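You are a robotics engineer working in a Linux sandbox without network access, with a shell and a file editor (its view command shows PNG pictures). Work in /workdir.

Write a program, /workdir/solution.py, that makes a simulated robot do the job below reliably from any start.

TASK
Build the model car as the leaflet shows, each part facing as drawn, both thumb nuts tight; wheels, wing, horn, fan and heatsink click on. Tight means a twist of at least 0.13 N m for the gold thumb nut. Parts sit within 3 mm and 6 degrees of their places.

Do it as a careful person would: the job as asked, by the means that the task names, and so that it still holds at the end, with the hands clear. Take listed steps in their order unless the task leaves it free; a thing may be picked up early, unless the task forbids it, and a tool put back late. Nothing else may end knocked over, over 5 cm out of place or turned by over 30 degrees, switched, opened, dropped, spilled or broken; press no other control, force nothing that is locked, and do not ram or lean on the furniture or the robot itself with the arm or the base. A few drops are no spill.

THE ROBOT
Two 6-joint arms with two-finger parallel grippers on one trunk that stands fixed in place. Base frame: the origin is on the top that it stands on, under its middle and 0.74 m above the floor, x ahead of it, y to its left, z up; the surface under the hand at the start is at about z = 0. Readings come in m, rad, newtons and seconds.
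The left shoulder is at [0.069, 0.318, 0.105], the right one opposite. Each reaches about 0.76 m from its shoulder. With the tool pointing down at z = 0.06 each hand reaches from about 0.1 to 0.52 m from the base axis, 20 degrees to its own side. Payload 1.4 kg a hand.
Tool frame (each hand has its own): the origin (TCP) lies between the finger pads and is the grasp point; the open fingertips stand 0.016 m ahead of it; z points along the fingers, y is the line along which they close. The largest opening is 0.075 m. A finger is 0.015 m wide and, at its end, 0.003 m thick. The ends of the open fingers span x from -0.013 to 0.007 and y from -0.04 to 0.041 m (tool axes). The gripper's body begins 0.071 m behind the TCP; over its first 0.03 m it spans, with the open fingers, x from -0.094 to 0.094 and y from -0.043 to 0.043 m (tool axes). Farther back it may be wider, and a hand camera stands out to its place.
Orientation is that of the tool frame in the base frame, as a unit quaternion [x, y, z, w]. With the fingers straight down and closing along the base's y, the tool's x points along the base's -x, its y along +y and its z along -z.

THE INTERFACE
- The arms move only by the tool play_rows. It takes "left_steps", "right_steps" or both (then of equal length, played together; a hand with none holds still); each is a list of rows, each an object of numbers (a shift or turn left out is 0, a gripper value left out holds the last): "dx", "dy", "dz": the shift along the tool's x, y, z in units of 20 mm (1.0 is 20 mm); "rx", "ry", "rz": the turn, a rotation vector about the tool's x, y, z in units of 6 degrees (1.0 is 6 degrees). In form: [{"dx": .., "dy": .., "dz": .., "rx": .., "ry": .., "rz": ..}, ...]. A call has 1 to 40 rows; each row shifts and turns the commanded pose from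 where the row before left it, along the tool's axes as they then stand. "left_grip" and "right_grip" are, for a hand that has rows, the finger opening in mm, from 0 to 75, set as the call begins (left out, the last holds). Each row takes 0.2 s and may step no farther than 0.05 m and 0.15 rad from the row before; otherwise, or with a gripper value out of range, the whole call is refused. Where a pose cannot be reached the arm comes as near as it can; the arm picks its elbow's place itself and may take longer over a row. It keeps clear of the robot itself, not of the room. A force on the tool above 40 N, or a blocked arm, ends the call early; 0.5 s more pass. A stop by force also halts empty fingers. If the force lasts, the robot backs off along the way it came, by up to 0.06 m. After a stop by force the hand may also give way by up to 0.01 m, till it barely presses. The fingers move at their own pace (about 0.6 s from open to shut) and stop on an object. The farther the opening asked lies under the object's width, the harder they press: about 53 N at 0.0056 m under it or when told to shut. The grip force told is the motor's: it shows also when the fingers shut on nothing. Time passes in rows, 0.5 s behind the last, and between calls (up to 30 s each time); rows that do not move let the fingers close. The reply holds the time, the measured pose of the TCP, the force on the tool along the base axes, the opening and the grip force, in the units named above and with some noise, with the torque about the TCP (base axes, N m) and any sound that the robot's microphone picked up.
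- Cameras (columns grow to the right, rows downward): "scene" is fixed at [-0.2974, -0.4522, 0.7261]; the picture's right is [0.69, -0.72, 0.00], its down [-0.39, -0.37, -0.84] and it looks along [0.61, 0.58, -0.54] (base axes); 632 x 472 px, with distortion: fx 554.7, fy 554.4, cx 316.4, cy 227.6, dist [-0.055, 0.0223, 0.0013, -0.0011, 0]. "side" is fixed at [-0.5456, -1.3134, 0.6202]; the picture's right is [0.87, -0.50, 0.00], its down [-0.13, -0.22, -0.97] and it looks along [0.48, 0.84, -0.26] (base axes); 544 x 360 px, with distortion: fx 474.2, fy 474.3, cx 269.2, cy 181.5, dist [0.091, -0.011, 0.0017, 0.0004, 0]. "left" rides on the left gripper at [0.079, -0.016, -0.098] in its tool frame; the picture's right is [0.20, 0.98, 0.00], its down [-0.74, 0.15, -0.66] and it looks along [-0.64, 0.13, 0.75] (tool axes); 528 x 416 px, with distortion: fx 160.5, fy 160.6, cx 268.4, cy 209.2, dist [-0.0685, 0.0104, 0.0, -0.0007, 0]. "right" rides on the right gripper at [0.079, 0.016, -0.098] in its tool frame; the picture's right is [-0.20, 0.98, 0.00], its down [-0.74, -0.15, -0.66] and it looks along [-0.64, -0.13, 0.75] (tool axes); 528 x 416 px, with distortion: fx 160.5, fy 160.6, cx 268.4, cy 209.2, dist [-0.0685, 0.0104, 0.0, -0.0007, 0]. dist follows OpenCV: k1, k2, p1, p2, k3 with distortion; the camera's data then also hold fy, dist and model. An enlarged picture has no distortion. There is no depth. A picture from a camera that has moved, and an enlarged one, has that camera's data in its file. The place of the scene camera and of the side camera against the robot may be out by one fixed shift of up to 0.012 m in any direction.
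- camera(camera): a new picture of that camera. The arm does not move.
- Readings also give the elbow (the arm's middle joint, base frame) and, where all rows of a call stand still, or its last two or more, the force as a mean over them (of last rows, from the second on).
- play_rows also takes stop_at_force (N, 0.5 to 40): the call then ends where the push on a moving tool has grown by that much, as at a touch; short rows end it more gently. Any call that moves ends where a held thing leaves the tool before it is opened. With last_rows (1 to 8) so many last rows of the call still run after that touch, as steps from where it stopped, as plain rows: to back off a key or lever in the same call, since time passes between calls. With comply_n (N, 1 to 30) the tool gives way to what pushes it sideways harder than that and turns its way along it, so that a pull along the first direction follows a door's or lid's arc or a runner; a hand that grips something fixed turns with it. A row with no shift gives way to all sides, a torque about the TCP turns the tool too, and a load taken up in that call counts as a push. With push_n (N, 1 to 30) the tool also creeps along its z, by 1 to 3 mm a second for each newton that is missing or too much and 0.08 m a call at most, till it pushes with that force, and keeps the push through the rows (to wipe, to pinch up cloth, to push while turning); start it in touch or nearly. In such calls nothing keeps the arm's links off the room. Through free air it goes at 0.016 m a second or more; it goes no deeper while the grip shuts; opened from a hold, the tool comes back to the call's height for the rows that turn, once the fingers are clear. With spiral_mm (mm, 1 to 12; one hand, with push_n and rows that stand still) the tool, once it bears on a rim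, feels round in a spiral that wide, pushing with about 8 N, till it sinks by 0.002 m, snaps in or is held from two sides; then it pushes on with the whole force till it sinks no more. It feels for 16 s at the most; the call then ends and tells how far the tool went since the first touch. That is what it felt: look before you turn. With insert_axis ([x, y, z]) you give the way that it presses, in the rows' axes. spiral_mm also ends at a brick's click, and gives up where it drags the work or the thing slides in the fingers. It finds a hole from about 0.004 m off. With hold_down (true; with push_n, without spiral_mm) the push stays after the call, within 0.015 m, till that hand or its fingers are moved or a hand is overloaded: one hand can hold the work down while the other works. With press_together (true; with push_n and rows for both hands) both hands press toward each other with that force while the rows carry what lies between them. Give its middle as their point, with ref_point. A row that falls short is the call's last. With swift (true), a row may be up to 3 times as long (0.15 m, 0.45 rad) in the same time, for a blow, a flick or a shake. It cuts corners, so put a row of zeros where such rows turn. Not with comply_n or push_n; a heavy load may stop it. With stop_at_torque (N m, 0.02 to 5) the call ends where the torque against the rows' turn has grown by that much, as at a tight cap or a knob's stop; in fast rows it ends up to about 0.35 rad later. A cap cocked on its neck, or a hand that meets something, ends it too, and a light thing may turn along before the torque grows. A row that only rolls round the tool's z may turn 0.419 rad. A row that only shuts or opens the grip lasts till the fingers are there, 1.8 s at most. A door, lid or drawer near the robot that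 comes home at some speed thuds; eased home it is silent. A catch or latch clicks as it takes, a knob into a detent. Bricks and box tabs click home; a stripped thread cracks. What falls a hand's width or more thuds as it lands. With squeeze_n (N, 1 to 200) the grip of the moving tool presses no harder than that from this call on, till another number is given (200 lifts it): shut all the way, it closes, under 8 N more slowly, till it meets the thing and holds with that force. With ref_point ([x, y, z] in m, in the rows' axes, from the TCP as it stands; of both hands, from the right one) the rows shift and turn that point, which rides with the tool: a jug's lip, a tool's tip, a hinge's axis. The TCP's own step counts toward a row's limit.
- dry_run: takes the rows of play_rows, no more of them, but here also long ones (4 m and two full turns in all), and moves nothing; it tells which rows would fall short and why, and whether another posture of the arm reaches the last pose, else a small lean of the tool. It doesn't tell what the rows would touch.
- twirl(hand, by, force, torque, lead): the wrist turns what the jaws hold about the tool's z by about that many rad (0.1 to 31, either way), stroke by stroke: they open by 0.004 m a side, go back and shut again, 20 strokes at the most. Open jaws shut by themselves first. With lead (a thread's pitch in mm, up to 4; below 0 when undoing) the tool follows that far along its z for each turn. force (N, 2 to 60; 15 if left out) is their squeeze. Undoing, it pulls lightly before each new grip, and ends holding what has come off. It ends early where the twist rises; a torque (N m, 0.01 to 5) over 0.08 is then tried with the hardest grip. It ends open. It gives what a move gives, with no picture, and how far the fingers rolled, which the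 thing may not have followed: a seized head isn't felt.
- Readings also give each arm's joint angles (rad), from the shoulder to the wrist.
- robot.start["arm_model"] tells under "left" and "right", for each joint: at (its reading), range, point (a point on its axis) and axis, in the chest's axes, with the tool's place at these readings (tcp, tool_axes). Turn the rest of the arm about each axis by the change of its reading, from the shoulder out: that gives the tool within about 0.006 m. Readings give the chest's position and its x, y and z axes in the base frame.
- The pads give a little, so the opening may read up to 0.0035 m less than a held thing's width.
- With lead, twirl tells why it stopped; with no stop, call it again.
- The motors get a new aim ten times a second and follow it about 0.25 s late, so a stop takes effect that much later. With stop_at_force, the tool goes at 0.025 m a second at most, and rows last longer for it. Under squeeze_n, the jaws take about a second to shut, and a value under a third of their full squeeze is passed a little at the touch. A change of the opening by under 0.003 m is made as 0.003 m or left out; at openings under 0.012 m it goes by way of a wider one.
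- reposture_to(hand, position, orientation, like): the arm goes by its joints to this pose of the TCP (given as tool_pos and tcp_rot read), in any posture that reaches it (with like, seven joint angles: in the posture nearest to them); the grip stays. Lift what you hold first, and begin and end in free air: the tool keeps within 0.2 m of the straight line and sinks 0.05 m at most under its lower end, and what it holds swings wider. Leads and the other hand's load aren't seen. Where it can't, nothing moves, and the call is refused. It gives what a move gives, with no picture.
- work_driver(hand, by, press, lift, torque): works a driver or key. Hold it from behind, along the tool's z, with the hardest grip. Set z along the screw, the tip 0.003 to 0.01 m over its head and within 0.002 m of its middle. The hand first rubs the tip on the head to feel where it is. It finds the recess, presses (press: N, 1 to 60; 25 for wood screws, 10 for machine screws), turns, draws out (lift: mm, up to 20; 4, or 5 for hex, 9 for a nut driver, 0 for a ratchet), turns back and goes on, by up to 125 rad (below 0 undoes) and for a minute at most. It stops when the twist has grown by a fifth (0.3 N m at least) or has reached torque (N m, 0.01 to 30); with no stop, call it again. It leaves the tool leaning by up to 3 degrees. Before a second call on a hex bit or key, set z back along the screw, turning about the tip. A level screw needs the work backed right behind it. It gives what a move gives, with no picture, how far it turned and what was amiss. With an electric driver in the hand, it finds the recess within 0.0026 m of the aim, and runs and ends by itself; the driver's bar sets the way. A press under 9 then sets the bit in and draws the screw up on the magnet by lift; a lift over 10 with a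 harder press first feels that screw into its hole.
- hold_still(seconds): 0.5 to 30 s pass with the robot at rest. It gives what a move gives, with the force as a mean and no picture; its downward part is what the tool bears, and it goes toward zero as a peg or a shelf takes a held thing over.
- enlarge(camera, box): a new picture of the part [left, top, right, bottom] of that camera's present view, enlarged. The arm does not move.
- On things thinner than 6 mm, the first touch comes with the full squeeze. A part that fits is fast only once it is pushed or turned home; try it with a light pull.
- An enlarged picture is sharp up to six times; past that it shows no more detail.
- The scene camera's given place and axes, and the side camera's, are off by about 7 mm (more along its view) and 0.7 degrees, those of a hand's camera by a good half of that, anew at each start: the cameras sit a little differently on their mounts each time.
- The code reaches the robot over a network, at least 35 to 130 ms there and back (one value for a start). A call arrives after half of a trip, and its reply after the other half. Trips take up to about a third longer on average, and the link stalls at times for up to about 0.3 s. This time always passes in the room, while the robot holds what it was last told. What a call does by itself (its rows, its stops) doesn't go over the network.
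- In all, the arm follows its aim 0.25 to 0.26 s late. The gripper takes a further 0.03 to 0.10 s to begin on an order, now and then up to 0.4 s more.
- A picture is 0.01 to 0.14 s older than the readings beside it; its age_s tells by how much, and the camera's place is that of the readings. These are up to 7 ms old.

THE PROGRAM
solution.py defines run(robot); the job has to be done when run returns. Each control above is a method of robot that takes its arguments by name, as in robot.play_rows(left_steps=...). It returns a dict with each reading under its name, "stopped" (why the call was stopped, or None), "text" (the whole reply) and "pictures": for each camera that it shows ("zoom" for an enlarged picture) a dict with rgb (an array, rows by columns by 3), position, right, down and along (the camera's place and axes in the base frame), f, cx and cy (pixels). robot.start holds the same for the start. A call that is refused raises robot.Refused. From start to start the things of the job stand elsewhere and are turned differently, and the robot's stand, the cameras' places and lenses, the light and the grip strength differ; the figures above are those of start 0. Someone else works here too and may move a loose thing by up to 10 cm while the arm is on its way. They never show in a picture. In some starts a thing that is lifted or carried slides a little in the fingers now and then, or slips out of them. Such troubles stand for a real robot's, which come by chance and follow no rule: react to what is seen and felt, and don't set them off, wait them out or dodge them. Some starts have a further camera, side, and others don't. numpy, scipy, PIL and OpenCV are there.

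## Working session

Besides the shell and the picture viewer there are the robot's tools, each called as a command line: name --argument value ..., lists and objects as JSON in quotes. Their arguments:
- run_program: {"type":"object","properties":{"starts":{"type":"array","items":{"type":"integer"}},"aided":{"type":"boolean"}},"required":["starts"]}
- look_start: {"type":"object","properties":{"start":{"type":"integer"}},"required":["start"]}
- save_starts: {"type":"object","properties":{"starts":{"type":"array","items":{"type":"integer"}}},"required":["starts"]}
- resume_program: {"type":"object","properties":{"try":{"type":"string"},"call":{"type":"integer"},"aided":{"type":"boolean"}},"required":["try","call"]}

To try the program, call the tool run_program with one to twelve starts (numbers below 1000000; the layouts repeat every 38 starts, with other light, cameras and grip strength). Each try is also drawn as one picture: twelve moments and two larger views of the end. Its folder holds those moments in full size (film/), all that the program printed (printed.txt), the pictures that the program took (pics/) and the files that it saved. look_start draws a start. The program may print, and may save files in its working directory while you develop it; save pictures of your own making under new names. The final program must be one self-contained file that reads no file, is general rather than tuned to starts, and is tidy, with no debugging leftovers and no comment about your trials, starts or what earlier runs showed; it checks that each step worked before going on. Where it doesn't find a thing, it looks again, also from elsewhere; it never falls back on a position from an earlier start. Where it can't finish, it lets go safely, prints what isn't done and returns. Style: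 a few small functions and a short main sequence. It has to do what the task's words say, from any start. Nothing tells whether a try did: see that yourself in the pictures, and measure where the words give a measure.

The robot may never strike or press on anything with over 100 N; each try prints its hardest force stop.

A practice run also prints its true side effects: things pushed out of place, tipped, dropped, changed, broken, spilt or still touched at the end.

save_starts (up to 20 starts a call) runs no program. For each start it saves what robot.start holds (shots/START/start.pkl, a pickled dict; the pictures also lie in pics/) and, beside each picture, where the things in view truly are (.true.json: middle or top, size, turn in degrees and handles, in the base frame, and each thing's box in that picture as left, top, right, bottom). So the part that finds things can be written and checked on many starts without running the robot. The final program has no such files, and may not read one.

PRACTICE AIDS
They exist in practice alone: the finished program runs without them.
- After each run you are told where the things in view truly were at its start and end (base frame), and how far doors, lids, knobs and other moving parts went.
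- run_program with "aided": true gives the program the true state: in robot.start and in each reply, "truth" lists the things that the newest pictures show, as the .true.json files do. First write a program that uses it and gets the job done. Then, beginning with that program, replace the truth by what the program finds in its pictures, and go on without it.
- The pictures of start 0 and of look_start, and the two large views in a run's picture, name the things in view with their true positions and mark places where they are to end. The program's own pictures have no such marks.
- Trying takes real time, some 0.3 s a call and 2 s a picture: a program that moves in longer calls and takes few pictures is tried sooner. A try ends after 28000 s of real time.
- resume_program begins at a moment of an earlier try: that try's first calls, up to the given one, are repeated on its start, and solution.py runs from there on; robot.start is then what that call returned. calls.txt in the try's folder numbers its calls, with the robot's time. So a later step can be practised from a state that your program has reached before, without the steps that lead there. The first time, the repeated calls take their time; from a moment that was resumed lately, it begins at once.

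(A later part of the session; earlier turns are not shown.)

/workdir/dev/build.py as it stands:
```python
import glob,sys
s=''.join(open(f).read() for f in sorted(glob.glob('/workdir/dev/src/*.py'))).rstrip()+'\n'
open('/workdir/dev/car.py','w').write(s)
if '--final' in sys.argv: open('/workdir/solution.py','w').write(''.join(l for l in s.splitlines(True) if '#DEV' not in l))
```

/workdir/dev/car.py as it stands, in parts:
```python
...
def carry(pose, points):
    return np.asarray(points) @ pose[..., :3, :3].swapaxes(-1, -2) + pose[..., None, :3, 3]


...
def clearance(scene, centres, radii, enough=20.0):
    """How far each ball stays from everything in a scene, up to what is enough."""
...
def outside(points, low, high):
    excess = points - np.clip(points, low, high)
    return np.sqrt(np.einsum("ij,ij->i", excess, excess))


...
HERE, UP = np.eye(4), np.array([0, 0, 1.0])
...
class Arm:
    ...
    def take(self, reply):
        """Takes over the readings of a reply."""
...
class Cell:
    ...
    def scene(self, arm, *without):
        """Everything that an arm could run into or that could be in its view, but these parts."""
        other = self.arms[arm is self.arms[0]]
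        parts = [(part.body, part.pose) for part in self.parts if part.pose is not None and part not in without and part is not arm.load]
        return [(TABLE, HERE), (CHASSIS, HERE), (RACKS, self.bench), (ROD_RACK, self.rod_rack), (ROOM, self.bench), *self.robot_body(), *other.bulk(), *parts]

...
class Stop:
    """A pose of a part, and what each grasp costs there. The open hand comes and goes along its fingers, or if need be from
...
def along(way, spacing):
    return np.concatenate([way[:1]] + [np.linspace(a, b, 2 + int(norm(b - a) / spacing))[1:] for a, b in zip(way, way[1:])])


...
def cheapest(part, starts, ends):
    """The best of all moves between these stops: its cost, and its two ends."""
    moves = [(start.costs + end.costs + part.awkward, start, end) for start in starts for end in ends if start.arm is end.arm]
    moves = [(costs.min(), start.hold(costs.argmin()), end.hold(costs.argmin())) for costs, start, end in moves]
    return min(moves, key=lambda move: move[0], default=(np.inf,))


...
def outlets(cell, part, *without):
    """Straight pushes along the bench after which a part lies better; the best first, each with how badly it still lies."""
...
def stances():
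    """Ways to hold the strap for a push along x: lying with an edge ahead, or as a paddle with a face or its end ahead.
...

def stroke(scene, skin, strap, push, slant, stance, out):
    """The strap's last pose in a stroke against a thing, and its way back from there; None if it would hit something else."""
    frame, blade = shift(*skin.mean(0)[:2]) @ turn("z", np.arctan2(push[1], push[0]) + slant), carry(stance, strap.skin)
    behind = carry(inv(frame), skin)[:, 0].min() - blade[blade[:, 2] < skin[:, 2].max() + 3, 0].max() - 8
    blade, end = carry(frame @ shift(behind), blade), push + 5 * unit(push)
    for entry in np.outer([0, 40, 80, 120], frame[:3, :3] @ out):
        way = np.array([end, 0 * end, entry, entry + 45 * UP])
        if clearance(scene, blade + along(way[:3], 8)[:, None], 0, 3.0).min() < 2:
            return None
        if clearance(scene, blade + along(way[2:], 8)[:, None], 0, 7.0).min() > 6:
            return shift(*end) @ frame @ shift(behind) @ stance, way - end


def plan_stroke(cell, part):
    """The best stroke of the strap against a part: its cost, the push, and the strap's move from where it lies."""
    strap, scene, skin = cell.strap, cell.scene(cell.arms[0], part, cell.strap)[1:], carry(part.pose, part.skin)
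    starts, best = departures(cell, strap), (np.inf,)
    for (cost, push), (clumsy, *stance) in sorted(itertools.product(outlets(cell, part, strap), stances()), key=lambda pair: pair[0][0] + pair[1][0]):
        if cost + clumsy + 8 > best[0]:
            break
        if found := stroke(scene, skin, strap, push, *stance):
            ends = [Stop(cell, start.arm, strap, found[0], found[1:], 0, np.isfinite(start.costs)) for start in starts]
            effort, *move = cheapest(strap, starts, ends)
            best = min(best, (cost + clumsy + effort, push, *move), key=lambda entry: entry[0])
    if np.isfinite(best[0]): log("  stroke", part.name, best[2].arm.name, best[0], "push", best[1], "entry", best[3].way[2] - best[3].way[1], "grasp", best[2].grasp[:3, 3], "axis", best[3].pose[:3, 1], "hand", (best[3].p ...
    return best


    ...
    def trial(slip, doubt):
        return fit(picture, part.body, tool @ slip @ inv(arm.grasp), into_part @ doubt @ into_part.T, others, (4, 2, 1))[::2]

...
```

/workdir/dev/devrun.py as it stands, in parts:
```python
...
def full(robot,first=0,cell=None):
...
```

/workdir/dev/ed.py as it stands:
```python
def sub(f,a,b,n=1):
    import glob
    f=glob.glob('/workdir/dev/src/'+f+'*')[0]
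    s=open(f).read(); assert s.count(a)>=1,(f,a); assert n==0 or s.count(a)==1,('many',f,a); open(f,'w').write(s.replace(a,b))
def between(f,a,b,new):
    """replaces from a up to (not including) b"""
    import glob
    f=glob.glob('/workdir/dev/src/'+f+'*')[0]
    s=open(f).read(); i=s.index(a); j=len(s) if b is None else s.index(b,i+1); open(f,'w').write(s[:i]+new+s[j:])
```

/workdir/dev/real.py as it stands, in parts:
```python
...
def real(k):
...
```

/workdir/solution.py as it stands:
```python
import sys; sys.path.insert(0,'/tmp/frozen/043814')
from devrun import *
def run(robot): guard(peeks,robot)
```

```bash
cd /workdir/dev; export OMP_NUM_THREADS=1; cat t35.py | head -70; python3 - <<'E'
from ed import *
sub('80','''def stroke(scene, skin, strap, push, slant, stance, out):
    """The strap's last pose in a stroke against a thing, and its way back from there; None if it would hit something else."""''','''def stroke(scene, skin, strap, push, slant, stance, out, margin):
    """The strap's last pose in a stroke against a thing, and its way back from there; None if it would hit something else."""''')
sub('80','''0].max() - 8
''','''0].max() - 4 - margin / 1.5
''')
sub('80','''0, 7.0).min() > 6:''','''0, 7.0).min() > margin:''')
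sub('80','''    for (cost, push), (clumsy, *stance) in sorted(itertools.product(outlets(cell, part, strap), stances()), key=lambda pair: pair[0][0] + pair[1][0]):
        if cost + clumsy + 8 > best[0]:
            break
        if found := stroke(scene, skin, strap, push, *stance):
            ends = [Stop(cell, start.arm, strap, found[0], found[1:], 0, np.isfinite(start.costs)) for start in starts]
            effort, *move = cheapest(strap, starts, ends)
            best = min(best, (cost + clumsy + effort, push, *move), key=lambda entry: entry[0])
''','''    trials = [(cost + clumsy + 4 * (6 - margin), push, *stance, margin)
              for (cost, push), (clumsy, *stance), margin in itertools.product(outlets(cell, part, strap), stances(), (6, 2))]
    for cost, push, *stance in sorted(trials, key=lambda trial: trial[0]):
        if cost + 8 > best[0]:
            break
        if found := stroke(scene, skin, strap, push, *stance):
            ends = [Stop(cell, start.arm, strap, found[0], found[1:], 0, np.isfinite(start.costs)) for start in starts]
            effort, *move = cheapest(strap, starts, ends)
            best = min(best, (cost + effort, push, *move), key=lambda entry: entry[0])
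''')
E
python3 build.py; (timeout 500 python3 t35.py 7 > /tmp/a7.txt 2>&1 & timeout 500 python3 t35.py 19 > /tmp/a19.txt 2>&1; wait); tail -n 3 /tmp/a7.txt /tmp/a19.txt | cut -c1-300
```

```text
# pre-pass simulation with ideal execution
from real import *
import time
car.log=lambda *a:None
def fake_move(cell,p,aside):
    s,e=plan(cell,p,aside); out.append(f'{p.name[:4]}>'+(f'k{abs(s.skew)*57.3:.0f}' if s.skew else '')+(f'w{norm(s.way[1][:2]):.0f}' if len(s.way)>2 else '')); p.pose=e.pose
def fake_drag(cell,p,push,*a): out.append(f'{p.name[:4]}:drag{p.middle[:2].round()}{push[:2].round()}'); p.next=shift(*push)@p.pose
def fake_rake(cell,p,push,s,e): out.append(f"{p.name[:4]}:rake{p.middle[:2].round()}{push[:2].round()}ax{abs(e.pose[2,1]):.1f},{abs(e.pose[:3,1]@unit(push)):.1f}"); p.next=shift(*push)@p.pose
def fake_survey(cell,w,near=None):
    for p in w: p.pose=p.__dict__.pop('next',p.last)
_l=Part.lose
def lose(s,pl): s.last=s.pose; _l(s,pl)
Part.lose=lose
car.move=fake_move; car.drag=fake_drag; car.rake=fake_rake; car.survey=fake_survey; car.recover=lambda c:None
car.print=lambda t:str(t) and out.append('!!'+str(t).replace('no grasp takes the ','').replace(' to its seat',''))
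car.checkpoint=lambda *a:None
if __name__=='__main__':
 for k in (map(int,sys.argv[1:]) if ':' not in sys.argv[1] else range(*map(int,sys.argv[1].split(':')))):
    t=time.time(); out=[]; cell=real(k)
    for p in cell.parts:
        if p.slot is None and p.pose is not None: persist(cell,p,True)
    print(k,round(time.time()-t),*out,'LEFT',[p.name for p in cell.parts if p.slot is None and p.pose is not None and hemmed_in(cell,p)],flush=True)
==> /tmp/a7.txt <==
7 420 rece:rake[-27. 167.][21. 77.]ax0.0,0.4 wing> batt> moto> serv> horn:rake[-77. -43.][ -0. -60.]ax0.9,0.4 horn>k30 heat:rake[  40. -156.][ 35. -20.]ax0.0,0.0 heat>k30w10 LEFT []

==> /tmp/a19.txt <==
19 222 thum> horn:rake[ 26. 104.][20.  0.]ax0.3,1.0 !!the hands can't get at the horn thum:rake[ 22. 153.][-26.  97.]ax0.0,0.4 LEFT []
```

```bash
cd /workdir/dev; export OMP_NUM_THREADS=1; cat src/10_geometry.py src/20_kinematics.py
```

```text
import itertools
import re
from collections import namedtuple
from contextlib import suppress

import cv2
import numpy as np
from scipy.optimize import least_squares
from scipy.spatial import ConvexHull
from scipy.spatial.transform import Rotation

cv2.setNumThreads(1)
inv, norm, rad = np.linalg.inv, np.linalg.norm, np.radians


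class Trouble(Exception):
    """A step did not work out."""


class Impasse(Trouble):
    """A step did not work out, and is not likely to at another try."""


# ---------------------------------------------------------------- geometry

def shift(x=0.0, y=0.0, z=0.0):
    pose = np.tile(np.eye(4), np.broadcast(x, y, z).shape + (1, 1))
    pose[..., 0, 3], pose[..., 1, 3], pose[..., 2, 3] = x, y, z
    return pose


def turn(axis, angle):
    i, j = (("xyz".index(axis) + k) % 3 for k in (1, 2))
    pose = np.tile(np.eye(4), np.shape(angle) + (1, 1))
    pose[..., i, i] = pose[..., j, j] = np.cos(angle)
    pose[..., j, i], pose[..., i, j] = np.sin(angle), -np.sin(angle)
    return pose


def motion(step):
    """The pose of a shift and a rotation vector."""
    step = np.asarray(step, float)
    pose = shift(step[..., 0], step[..., 1], step[..., 2])
    pose[..., :3, :3] = Rotation.from_rotvec(step[..., 3:]).as_matrix()
    return pose


def step_of(pose):
    turns = Rotation.from_matrix(pose[..., :3, :3].reshape(-1, 3, 3)).as_rotvec()
    return np.concatenate([pose[..., :3, 3], turns.reshape(pose.shape[:-2] + (3,))], -1)


def gap(a, b):
    """Distance (mm) and angle (degrees) between two poses."""
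    cosine = ((a[..., :3, :3] * b[..., :3, :3]).sum((-1, -2)) - 1) / 2
    return norm(a[..., :3, 3] - b[..., :3, 3], axis=-1), np.degrees(np.arccos(np.clip(cosine, -1, 1)))


def straight(start, goal, pace, turning):
    """Poses along a straight line to a goal, at most so many mm and degrees apart."""
    far, turned = gap(start, goal)
    return start @ motion(np.linspace(0, step_of(inv(start) @ goal), 2 + int(max(far / pace, turned / turning)))[1:])


def carry(pose, points):
    return np.asarray(points) @ pose[..., :3, :3].swapaxes(-1, -2) + pose[..., None, :3, 3]


def unit(v):
    return v / (norm(v, axis=-1, keepdims=True) + 1e-9)


def spread(*sigmas):
    """Covariance of a pose from three shifts (mm) and three turns (degrees)."""
    return np.diag(np.r_[sigmas[:3], rad(sigmas[3:])] ** 2)


def adjoint(pose):
    """Takes a small motion from a frame's own axes to those in which its pose is given."""
    rot, out = pose[:3, :3], np.zeros((6, 6))
    out[:3, :3] = out[3:, 3:] = rot
    out[:3, 3:] = np.cross(pose[:3, 3], rot.T).T
    return out


# ---------------------------------------------------------------- shapes

class Solid:
    """A convex body between two polygons; a round one shows no edges along its side."""

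    def __init__(self, foot, top, paint, round_=False, fillet=0.0):
        self.corners, self.paint, self.round, self.fillet = np.r_[foot, top], paint, round_, fillet
        n, i = len(foot), np.arange(len(foot))
        j, middle = (i + 1) % n, self.corners.mean(0)
        caps = [np.cross(ring[1] - ring[0], ring[2] - ring[1]) for ring in (foot, top)]
        normals = unit(np.r_[np.cross(foot[j] - foot, top - foot), caps])
        anchors = np.r_[foot, foot[:1], top[:1]]
        self.normals = normals * np.sign(((anchors - middle) * normals).sum(1))[:, None]
        self.levels = (self.normals * anchors).sum(1)
        self.ends = self.corners[np.c_[np.r_[i, i + n, i], np.r_[j, j + n, i + n]]]
        self.sides = np.c_[np.r_[i, i, i], np.r_[0 * i + n, 0 * i + n + 1, (i - 1) % n]]
        self.smooth = np.repeat([False, False, round_], n)

    def at(self, pose):
        return Solid(*np.split(carry(pose, self.corners), 2), self.paint, self.round, self.fillet)


def prism(outline, z0, z1, paint, top=None, round_=False):
    rings = [np.c_[ring, np.full(len(ring), z)] for ring, z in ((outline, z0), (outline if top is None else top, z1))]
    return [Solid(*rings, paint, round_)]


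def along_x(outline, x0, x1, paint):
    return [Solid(*(np.c_[np.full(len(outline), x), outline] for x in (x0, x1)), paint)]


def oblong(x, y, length, width):
    return np.array([(-1, -1), (1, -1), (1, 1), (-1, 1)]) * (length / 2, width / 2) + (x, y)


def box(x, y, length, width, z0, z1, paint):
    return prism(oblong(x, y, length, width), z0, z1, paint)


def rod(x, y, radius, z0, z1, paint, top_radius=None):
    angles = np.linspace(0, 2 * np.pi, 32 if radius > 9.5 else 16, endpoint=False)
    ring = np.c_[np.cos(angles), np.sin(angles)] * 2 / (1 + np.cos(angles[1] / 2))
    return prism(ring * radius + (x, y), z0, z1, paint, ring * (top_radius or radius) + (x, y), True)


def hole(x, y, radius, z, paint="any"):
    return rod(x, y, radius, z - 0.1, z + 0.1, paint)


def rim(x, y, length, width, profile, paint):
    """Four walls round a seat of that size; the profile gives (distance from the seat, height)."""
    rings = np.array([np.c_[oblong(x, y, length + 2 * out, width + 2 * out), np.full(4, z)] for out, z in profile])
    return [Solid(rings[:, k - 1], rings[:, k], paint) for k in range(4)]


def filleted(radius, solids):
    return [Solid(*np.split(solid.corners, 2), solid.paint, solid.round, radius) for solid in solids]


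def moved(pose, solids):
    return [solid.at(pose) for solid in solids]


def across(y, z, solids):
    """Lays upright solids along x."""
    return moved(shift(0, y, z) @ turn("y", np.pi / 2), solids)


def mirrored(solids):
    return solids + moved(np.diag([-1, 1, 1, 1]), solids)


class Body:
    """Solids that move as one."""

    def __init__(self, solids):
        self.solids, self.corners = solids, np.concatenate([solid.corners for solid in solids])
        self.lows, self.highs = (np.array([end(solid.corners, 0) for solid in solids]) for end in (np.min, np.max))
        self.low, self.high = self.lows.min(0), self.highs.max(0)
        self.middle, self.radius = (self.low + self.high) / 2, norm(self.high - self.low) / 2

    def skin(self, spacing):
        """Points along all edges, about that far apart."""
        ends = np.concatenate([solid.ends for solid in self.solids])
        points = np.concatenate([np.linspace(a, b, 2 + int(norm(b - a) / spacing)) for a, b in ends])
        points = points[np.argsort(-norm(points - self.middle, axis=1), kind="stable")]
        return points[np.unique(np.round(points / spacing), axis=0, return_index=True)[1]]


def cast(scene, eye, rays):
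    """First hit of each ray in a scene of (body, pose): how far along it, the paint and the normal."""
    reach, paints = np.full(len(rays), np.inf), np.full(len(rays), "any", "U8")
    normals, lengths = np.zeros((len(rays), 3)), norm(rays, axis=1)
    for body, pose in scene:
        start, ways = (eye - pose[:3, 3]) @ pose[:3, :3], rays @ pose[:3, :3]
        middles, sizes = (body.lows + body.highs) / 2 - start, ((body.highs - body.lows) ** 2).sum(1) / 4
        passing = np.maximum(middles @ ways.T / lengths, 0) ** 2 >= ((middles ** 2).sum(1) - sizes)[:, None]
        for k in np.flatnonzero(passing.any(1)):
            solid, near = body.solids[k], np.flatnonzero(passing[k])
            slope = ways[near] @ solid.normals.T
            cuts = (solid.levels - solid.normals @ start) / np.where(slope == 0, 1e-12, slope)
            entries = np.where(slope < 0, cuts, -np.inf)
            entry = entries.max(1)
            hit = (entry > 0) & (entry < np.minimum(np.where(slope < 0, np.inf, cuts).min(1), reach[near]))
            reach[near[hit]], paints[near[hit]] = entry[hit], solid.paint
            normals[near[hit]] = solid.normals[entries[hit].argmax(1)] @ pose[:3, :3].T
    return reach, paints, normals


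def clearance(scene, centres, radii, enough=20.0):
    """How far each ball stays from everything in a scene, up to what is enough."""
    points, radii = centres.reshape(-1, 3), np.broadcast_to(radii, centres.shape[:-1]).ravel()
    room = np.full(len(points), enough)
    for body, pose in scene:
        local = (points - pose[:3, 3]) @ pose[:3, :3]
        near = np.flatnonzero(outside(local, body.low, body.high) < room + radii)
        local = local[near]
        for solid, low, high in zip(body.solids, body.lows, body.highs) if len(near) else ():
            bound = outside(local, low, high) - radii[near]
            close = np.flatnonzero(bound < room[near])
            if len(close):
                beyond = (local[close] @ solid.normals.T - solid.levels).max(1) - radii[near[close]]
                room[near[close]] = np.minimum(room[near[close]], np.where(beyond < -radii[near[close]], beyond, np.maximum(beyond, bound[close])))
    return room.reshape(centres.shape[:-1])


def outside(points, low, high):
    excess = points - np.clip(points, low, high)
    return np.sqrt(np.einsum("ij,ij->i", excess, excess))


# ---------------------------------------------------------------- the arm's links

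SHOULDER, UPPER, FORE, CRANK, WRIST = 20.0, 264.0, 252.24, 0.2402, 74.0
TOOL = shift(44.0, 0, 166.3)
LOWEST = np.array([-2.0, -1.536, 0.4, -1.536, -1.536, -2.059])
HIGHEST = np.array([2.0, 2.059, 3.054, 1.536, 1.536, 2.059])


def links(q):
    """Frames of the upper arm, the forearm, the wrist and the tool, from the arm's foot."""
    q = np.moveaxis(np.asarray(q), -1, 0)
    upper = turn("z", q[0]) @ shift(SHOULDER) @ turn("y", q[1])
    fore = upper @ shift(z=UPPER) @ turn("y", q[2] - CRANK)
    wrist = fore @ shift(z=FORE) @ turn("y", q[3] + CRANK) @ shift(z=WRIST)
    return upper, fore, wrist, wrist @ turn("x", q[4]) @ turn("z", q[5]) @ TOOL


def solve(tool):
    """Joint angles for tool poses given from the arm's foot; NaN where they are too far away."""
    centre = (tool @ inv(TOOL))[..., :3, 3]
    swing = np.arctan2(centre[..., 1], centre[..., 0])
    rot = turn("z", -swing) @ tool
    pitch = np.arctan2(rot[..., 0, 2], rot[..., 2, 2]) % (2 * np.pi)
    out = norm(centre[..., :2], axis=-1) - SHOULDER - WRIST * np.sin(pitch)
    up = centre[..., 2] - WRIST * np.cos(pitch)
    cosine = (out ** 2 + up ** 2 - UPPER ** 2 - FORE ** 2) / (2 * UPPER * FORE)
    bend = np.arccos(np.where(np.abs(cosine) < 1, cosine, np.nan))
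    lean = np.arctan2(out, up) - np.arctan2(FORE * np.sin(bend), UPPER + FORE * np.cos(bend))
    return np.stack([swing, lean, bend + CRANK, pitch - lean - bend - CRANK, -np.arcsin(np.clip(rot[..., 1, 2], -1, 1)),
                     np.arctan2(rot[..., 1, 0], rot[..., 1, 1])], -1)
```

```bash
cd /workdir/dev; export OMP_NUM_THREADS=1; (timeout 560 python3 -m cProfile -o /tmp/p19.prof t35.py 19 > /tmp/a19.txt 2>&1 & timeout 560 python3 -m cProfile -o /tmp/p34.prof t35.py 34 > /tmp/a34.txt 2>&1; wait); for k in 19 34; do cut -c1-300 /tmp/a$k.txt; python3 -c "
import pstats; pstats.Stats('/tmp/p$k.prof').sort_stats('cumtime').print_stats(24)" | grep -v "^$" | cut -c1-130 | tail -24; done
```

```text
19 221 thum> horn:rake[ 26. 104.][20.  0.]ax0.3,1.0 !!the hands can't get at the horn thum:rake[ 22. 153.][-26.  97.]ax0.0,0.4 LEFT []
    519/1    0.013    0.000  224.992  224.992 {built-in method builtins.exec}
        1    0.000    0.000  224.992  224.992 t35.py:1(<module>)
       12    0.000    0.000  217.108   18.092 /workdir/dev/car.py:2171(persist)
        4    0.003    0.001  211.303   52.826 /workdir/dev/car.py:2130(dislodge)
        5    0.002    0.000  193.761   38.752 /workdir/dev/car.py:2111(best_shove)
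        5    0.506    0.101  193.758   38.752 /workdir/dev/car.py:1442(plan_stroke)
    39367   50.139    0.001  190.344    0.005 /workdir/dev/car.py:195(clearance)
    33452    4.569    0.000  187.038    0.006 /workdir/dev/car.py:1429(stroke)
  3793514   27.906    0.000  109.179    0.000 /workdir/dev/car.py:212(outside)
        4    0.000    0.000   67.332   16.833 /workdir/dev/car.py:2118(obstacle)
  3795595    2.477    0.000   42.685    0.000 {method 'clip' of 'numpy.ndarray' objects}
       40    0.003    0.000   22.660    0.566 /workdir/dev/car.py:1373(departures)
  3793514   22.089    0.000   22.089    0.000 {built-in method numpy._core._multiarray_umath.c_einsum}
       34    0.001    0.000   20.680    0.608 /workdir/dev/car.py:1380(grasp_cost)
      156    0.028    0.000   18.793    0.120 /workdir/dev/car.py:1326(__init__)
      608    0.196    0.000   18.611    0.031 /workdir/dev/car.py:1302(hand_costs)
     1026    0.141    0.000   16.941    0.017 /workdir/dev/car.py:757(room)
34 209 fan> horn:rake[-11. 128.][-116.   31.]ax0.0,0.4 serv> wing> heat:rake[  30. -122.][40.  0.]ax0.0,1.0 heat:rake[  70. -122.][ -60. -104.]ax0.3,1.0 LEFT []
    519/1    0.013    0.000  212.563  212.563 {built-in method builtins.exec}
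        1    0.005    0.005  212.563  212.563 t35.py:1(<module>)
       12    0.000    0.000  203.568   16.964 /workdir/dev/car.py:2171(persist)
        6    0.006    0.001  191.750   31.958 /workdir/dev/car.py:2130(dislodge)
    31524   46.463    0.001  175.240    0.006 /workdir/dev/car.py:195(clearance)
       11    0.008    0.001  157.325   14.302 /workdir/dev/car.py:2111(best_shove)
       11    0.384    0.035  157.317   14.302 /workdir/dev/car.py:1442(plan_stroke)
    19292    2.726    0.000  131.023    0.007 /workdir/dev/car.py:1429(stroke)
  3176712   25.595    0.000  101.572    0.000 /workdir/dev/car.py:212(outside)
        6    0.000    0.000   62.723   10.454 /workdir/dev/car.py:2118(obstacle)
  3181007    2.120    0.000   40.843    0.000 {method 'clip' of 'numpy.ndarray' objects}
       55    0.005    0.000   39.860    0.725 /workdir/dev/car.py:1373(departures)
      380    0.062    0.000   39.251    0.103 /workdir/dev/car.py:1326(__init__)
     1330    0.500    0.000   38.722    0.029 /workdir/dev/car.py:1302(hand_costs)
       41    0.001    0.000   35.239    0.859 /workdir/dev/car.py:1380(grasp_cost)
     2100    0.352    0.000   34.402    0.016 /workdir/dev/car.py:757(room)
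  3176712   21.020    0.000   21.020    0.000 {built-in method numpy._core._multiarray_umath.c_einsum}
       55    0.073    0.001   15.146    0.275 /workdir/dev/car.py:1346(ways_out)
     2811    0.068    0.000   14.851    0.005 /workdir/dev/car.py:1351(room)
```

```bash
cd /workdir/dev; export OMP_NUM_THREADS=1; cp car.py /tmp/car_old.py; python3 - <<'E'
from ed import *
between('10','def clearance(scene','def outside(points','''def clearance(scene, centres, radii, enough=20.0):
    """How far each ball stays from everything in a scene, up to what is enough."""
    points, radii = centres.reshape(-1, 3).T.copy(), np.broadcast_to(radii, centres.shape[:-1]).ravel()
    room, most = np.full(len(radii), enough), enough + radii.max(initial=0)
    bounds = points.min(1, initial=np.inf), points.max(1, initial=-np.inf)
    for body, pose in scene:
        if outside(carry(pose, body.middle), *bounds)[0] > body.radius + most:
            continue
        local = pose[:3, :3].T @ (points - pose[:3, 3:])
        near = np.flatnonzero(outside(local.T, body.low, body.high) < room + radii)
        local, sizes = local.take(near, 1), radii[near]
        within = (body.lows < local.max(1, initial=-np.inf) + most) & (body.highs > local.min(1, initial=np.inf) - most)
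        for k in np.flatnonzero(within.all(1)):
            solid, bound = body.solids[k], outside(local.T, body.lows[k], body.highs[k]) - sizes
            close = np.flatnonzero(bound < room[near])
            if len(close):
                beyond = (solid.normals @ local.take(close, 1) - solid.levels[:, None]).max(0)
                beyond = np.where(beyond < 0, beyond - sizes[close], np.maximum(beyond - sizes[close], bound[close]))
                room[near[close]] = np.minimum(room[near[close]], beyond)
    return room.reshape(centres.shape[:-1])


''')
sub('10','''    excess = points - np.clip(points, low, high)
''','''    excess = points - np.minimum(np.maximum(points, low), high)
''')
sub('80','''    for entry in np.outer([0, 40, 80, 120], frame[:3, :3] @ out):
        way = np.array([end, 0 * end, entry, entry + 45 * UP])
        if clearance(scene, blade + along(way[:3], 8)[:, None], 0, 3.0).min() < 2:
            return None
''','''    if any(clearance(scene, blade + along(np.array([end, 0 * end]), pace)[:, None], 0, 3.0).min() < 2 for pace in (200, 8)):
        return None
    for entry in np.outer([0, 40, 80, 120], frame[:3, :3] @ out):
        way = np.array([end, 0 * end, entry, entry + 45 * UP])
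        if clearance(scene, blade + along(way[1:3], 8)[:, None], 0, 3.0).min() < 2:
            return None
''')
E
grep -n "def outside" -B3 -A4 src/10_geometry.py; python3 build.py; cat > /tmp/cmp.py <<'E'
import sys; sys.path.insert(0,'/tmp'); sys.path.insert(0,'/workdir/dev')
from real import *
import car_old, time
cell=real(19); sc=cell.scene(cell.arms[0])
r=np.random.default_rng(0)
for n,s in (200,40),(3000,60),(30000,200):
    P=r.normal(0,s,(n,3))+(0,0,50); R=r.uniform(0,20,n)
    t=time.time(); a=car.clearance(sc,P,R); t1=time.time(); b=car_old.clearance(sc,P,R); t2=time.time()
    print(np.abs(a-b).max(), t1-t, t2-t1)
print(car.clearance(sc,np.zeros((0,5,3)),0).shape)
E
python3 /tmp/cmp.py;  (timeout 500 python3 t35.py 7 > /tmp/a7.txt 2>&1 & timeout 500 python3 t35.py 19 > /tmp/a19.txt 2>&1; wait); tail -n 3 /tmp/a7.txt /tmp/a19.txt | cut -c1-300
```

```text
214-    return room.reshape(centres.shape[:-1])
215-
216-
217:def outside(points, low, high):
218-    excess = points - np.minimum(np.maximum(points, low), high)
219-    return np.sqrt(np.einsum("ij,ij->i", excess, excess))
220-
221-
0.0 0.0018563270568847656 0.0025267601013183594
7.105427357601002e-15 0.0040130615234375 0.008244514465332031
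7.105427357601002e-15 0.022717952728271484 0.04353141784667969
(0, 5)
==> /tmp/a7.txt <==
7 71 rece:rake[-27. 167.][21. 77.]ax0.0,0.4 wing> batt> moto> serv> horn:rake[-77. -43.][ -0. -60.]ax0.9,0.4 horn>k30 heat:rake[  40. -156.][ 35. -20.]ax0.0,0.0 heat>k30w10 LEFT []

==> /tmp/a19.txt <==
19 38 thum> horn:rake[ 26. 104.][20.  0.]ax0.3,1.0 !!the hands can't get at the horn thum:rake[ 22. 153.][-26.  97.]ax0.0,0.4 LEFT []
```

```bash
cd /workdir; python3 dev/lint.py | grep -v "^unused "; dev/full; cp -r dev/src dev/src_049; cat dev/devrun.py | head -90
```

```text
"""Dev harness: counts calls, saves and restores checkpoints."""
import sys, pickle, traceback, os
sys.path.insert(0,'/workdir/dev')
import car
from car import *
car.print=lambda *a:None
import time; T0=time.time(); LIMIT=4500
class Proxy:
    def __init__(s, robot): s._r=robot; s.start=robot.start; s.Refused=robot.Refused
    def __getattr__(s, k):
        if k.startswith('_'): raise AttributeError(k)
        f=getattr(s._r,k)
        def g(**a):
            DEVS['calls']+=1
            if time.time()-T0>LIMIT: log('TIMEOUT'); raise SystemExit
            return f(**a)
        return g
    def __reduce__(s): return (type(None),())
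def resume(robot, run, call):
    import glob
    f=glob.glob(f'/workdir/runs/{run}/ck{call:04d}_*.pkl')[0]
    cell=pickle.load(open(f,'rb')); cell.robot=Proxy(robot); DEVS['calls']=call
    refresh(cell)
    for a in cell.arms:
        a.robot=cell.robot; old=a.tool; a.take(robot.start)
    return cell
def guard(f,*a):
    try: return f(*a)
    except Exception: log('CRASH',traceback.format_exc())
    except SystemExit:
        if f.__name__ in('install','recover'): raise
def startno(): return int(os.getcwd().split('start')[-1].split('_')[0])
def compare(cell):
    from mock import truth
    T=truth(startno())
    for p in cell.parts:
        if p.slot is not None: continue
        c=[t for t in T if t.name==p.name and t.pose is not None]
        if p.pose is None: log('CMP',p.name,'MISSING',[t.pose[:2,3] for t in c]); continue
        if not c: log('CMP',p.name,'no truth',p.pose[:3,3]); continue
        t=min(c,key=lambda t:norm(t.middle-p.middle)); log('CMP',p.name,p.middle-t.middle,gap(p.pose@p.folds,t.pose)[1].min())
def offline(run, tag):
    import glob
    f=sorted(glob.glob(f'/workdir/runs/*{run}*/ck*{tag}*.pkl'))[-1]; DEVS['save']=False
    cell=pickle.load(open(f,'rb')); refresh(cell); return cell
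def refresh(cell):
    cell.strap=cell.parts[9]; cell.__dict__.setdefault('bench',HERE)
    for a in cell.arms:
        a.__dict__.setdefault('felt',None)
        if a.holding is False: a.holding=None
    for p,n in zip(cell.parts,kit()):
        for k,v in n.__dict__.items():
            if k not in p.__dict__ or k not in ('pose','fitted','placed','fast','lost_at','dropped','stuck'): setattr(p,k,v)
def why(cell,arm,part,pose,way,slack=8,top=6,wanted=None):
    G=(pose@part.folds[:,None]@part.grasps); W=np.broadcast_to(part.widths,G.shape[:2]); m=np.ones(G.shape[:2],bool)&(True if wanted is None else wanted); G=G[m]; W=np.minimum(W[m]+slack,75)
    Q=np.array([arm.joints(shift(*o)@G) for o in along(np.array(way,float),12)]); ok=~np.isnan(Q[...,0]).any(0); print(arm.name,'reachable at 0:',(~np.isnan(Q[0,:,0])).sum(),'all way:',ok.sum(),'of',len(G))
    if not ok.any(): return
    sc=cell.scene(arm,part); Q=Q[:,ok]; G=G[ok]; W=W[ok]; R=np.array([arm.room(q,sc,W) for q in Q]); nf=arm.balls[:,4].nonzero()[0].size; R[...,nf:]-=3; best=R.min((0,2))
    names={id(TABLE):'TABLE',id(CHASSIS):'CHASSIS',id(RACKS):'RACKS',id(ROD_RACK):'ROD_RACK',id(ROOM):'ROOM',id(TRUNK):'TRUNK',id(FOOT):'FOOT'}
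    for i in np.argsort(-best)[:top]:
        k,b=np.unravel_index(R[:,i].argmin(),R[:,i].shape); r=[arm.room(Q[k,i],[e],W[i])[b] for e in sc]; e=sc[np.argmin(r)]
        print('  room',best[i].round(1),'tilt',np.degrees(np.arccos(-G[i,2,2])).round(),'step',k,'ball',b,'finger' if b<nf else arm.balls[b,:3] if b<len(arm.balls) else 'arm',('SELF' if arm.room(Q[k,i],[],W[i])[b]<=min(r) else names.get(id(e[0]),getattr(e[0],'name','other'))),np.degrees(Q[k,i]).round(),'own',arm.room(Q[0,i],[(part.body,pose)],W[i]).min().round(1))
def jac(q):
    T=links(q)[3]; J=np.zeros((6,6))
    for i in range(6):
        d=np.zeros(6); d[i]=1e-5; U=links(q+d)[3]
        J[:3,i]=(U-T)[:3,3]/1e-5/1000; J[3:,i]=Rotation.from_matrix(U[:3,:3]@T[:3,:3].T).as_rotvec()/1e-5
    return J
def tell(arm,tag=''):
    W=np.r_[arm.reply[arm.name+'_contact_force'],arm.reply[arm.name+'_ft_torque']]; e=solve(arm.command)-arm.q; tau=-jac(arm.q).T@W
    log(tag,'W',W,'e',e*1000,'tau',tau,'K',np.round(tau/e),'tool',arm.tool[:3,3],arm.reply.get('heard'))
def full(robot,first=0,cell=None):
    if cell is None:
        cell=Cell(Proxy(robot)); get_bearings(cell); checkpoint(cell,'bearings')
        try: survey(cell,cell.parts)
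        except Trouble as t: log('TROUBLE',t)
        compare(cell); checkpoint(cell,'survey')
    bad=0
    for p in cell.parts[first:]:
        if not p.fitted and not guard(install,cell,p):
            log('GIVEUP',p.name); bad+=1
            if bad>1 or p.name in('battery','strap'): break
            guard(recover,cell)
            for q in cell.parts:
                if (p.name,q.name) in (('servo','horn'),('speed controller','fan'),('motor','heatsink')): q.fitted=True
            p.fitted=True
    for arm in cell.arms: cell.make_way(arm)
    log('END',sum(p.fitted for p in cell.parts),'bad',bad,[p.name for p in cell.parts if not p.fitted][:1])
def prepass(robot):
    cell=Cell(Proxy(robot)); get_bearings(cell); checkpoint(cell,'bearings')
```

```bash
cd /workdir; sed -i 's/LIMIT=4500/LIMIT=5400/' dev/devrun.py; dev/full; cat solution.py
```

```text
import sys; sys.path.insert(0,'/tmp/frozen/052100')
from devrun import *
def run(robot): guard(full,robot)
```

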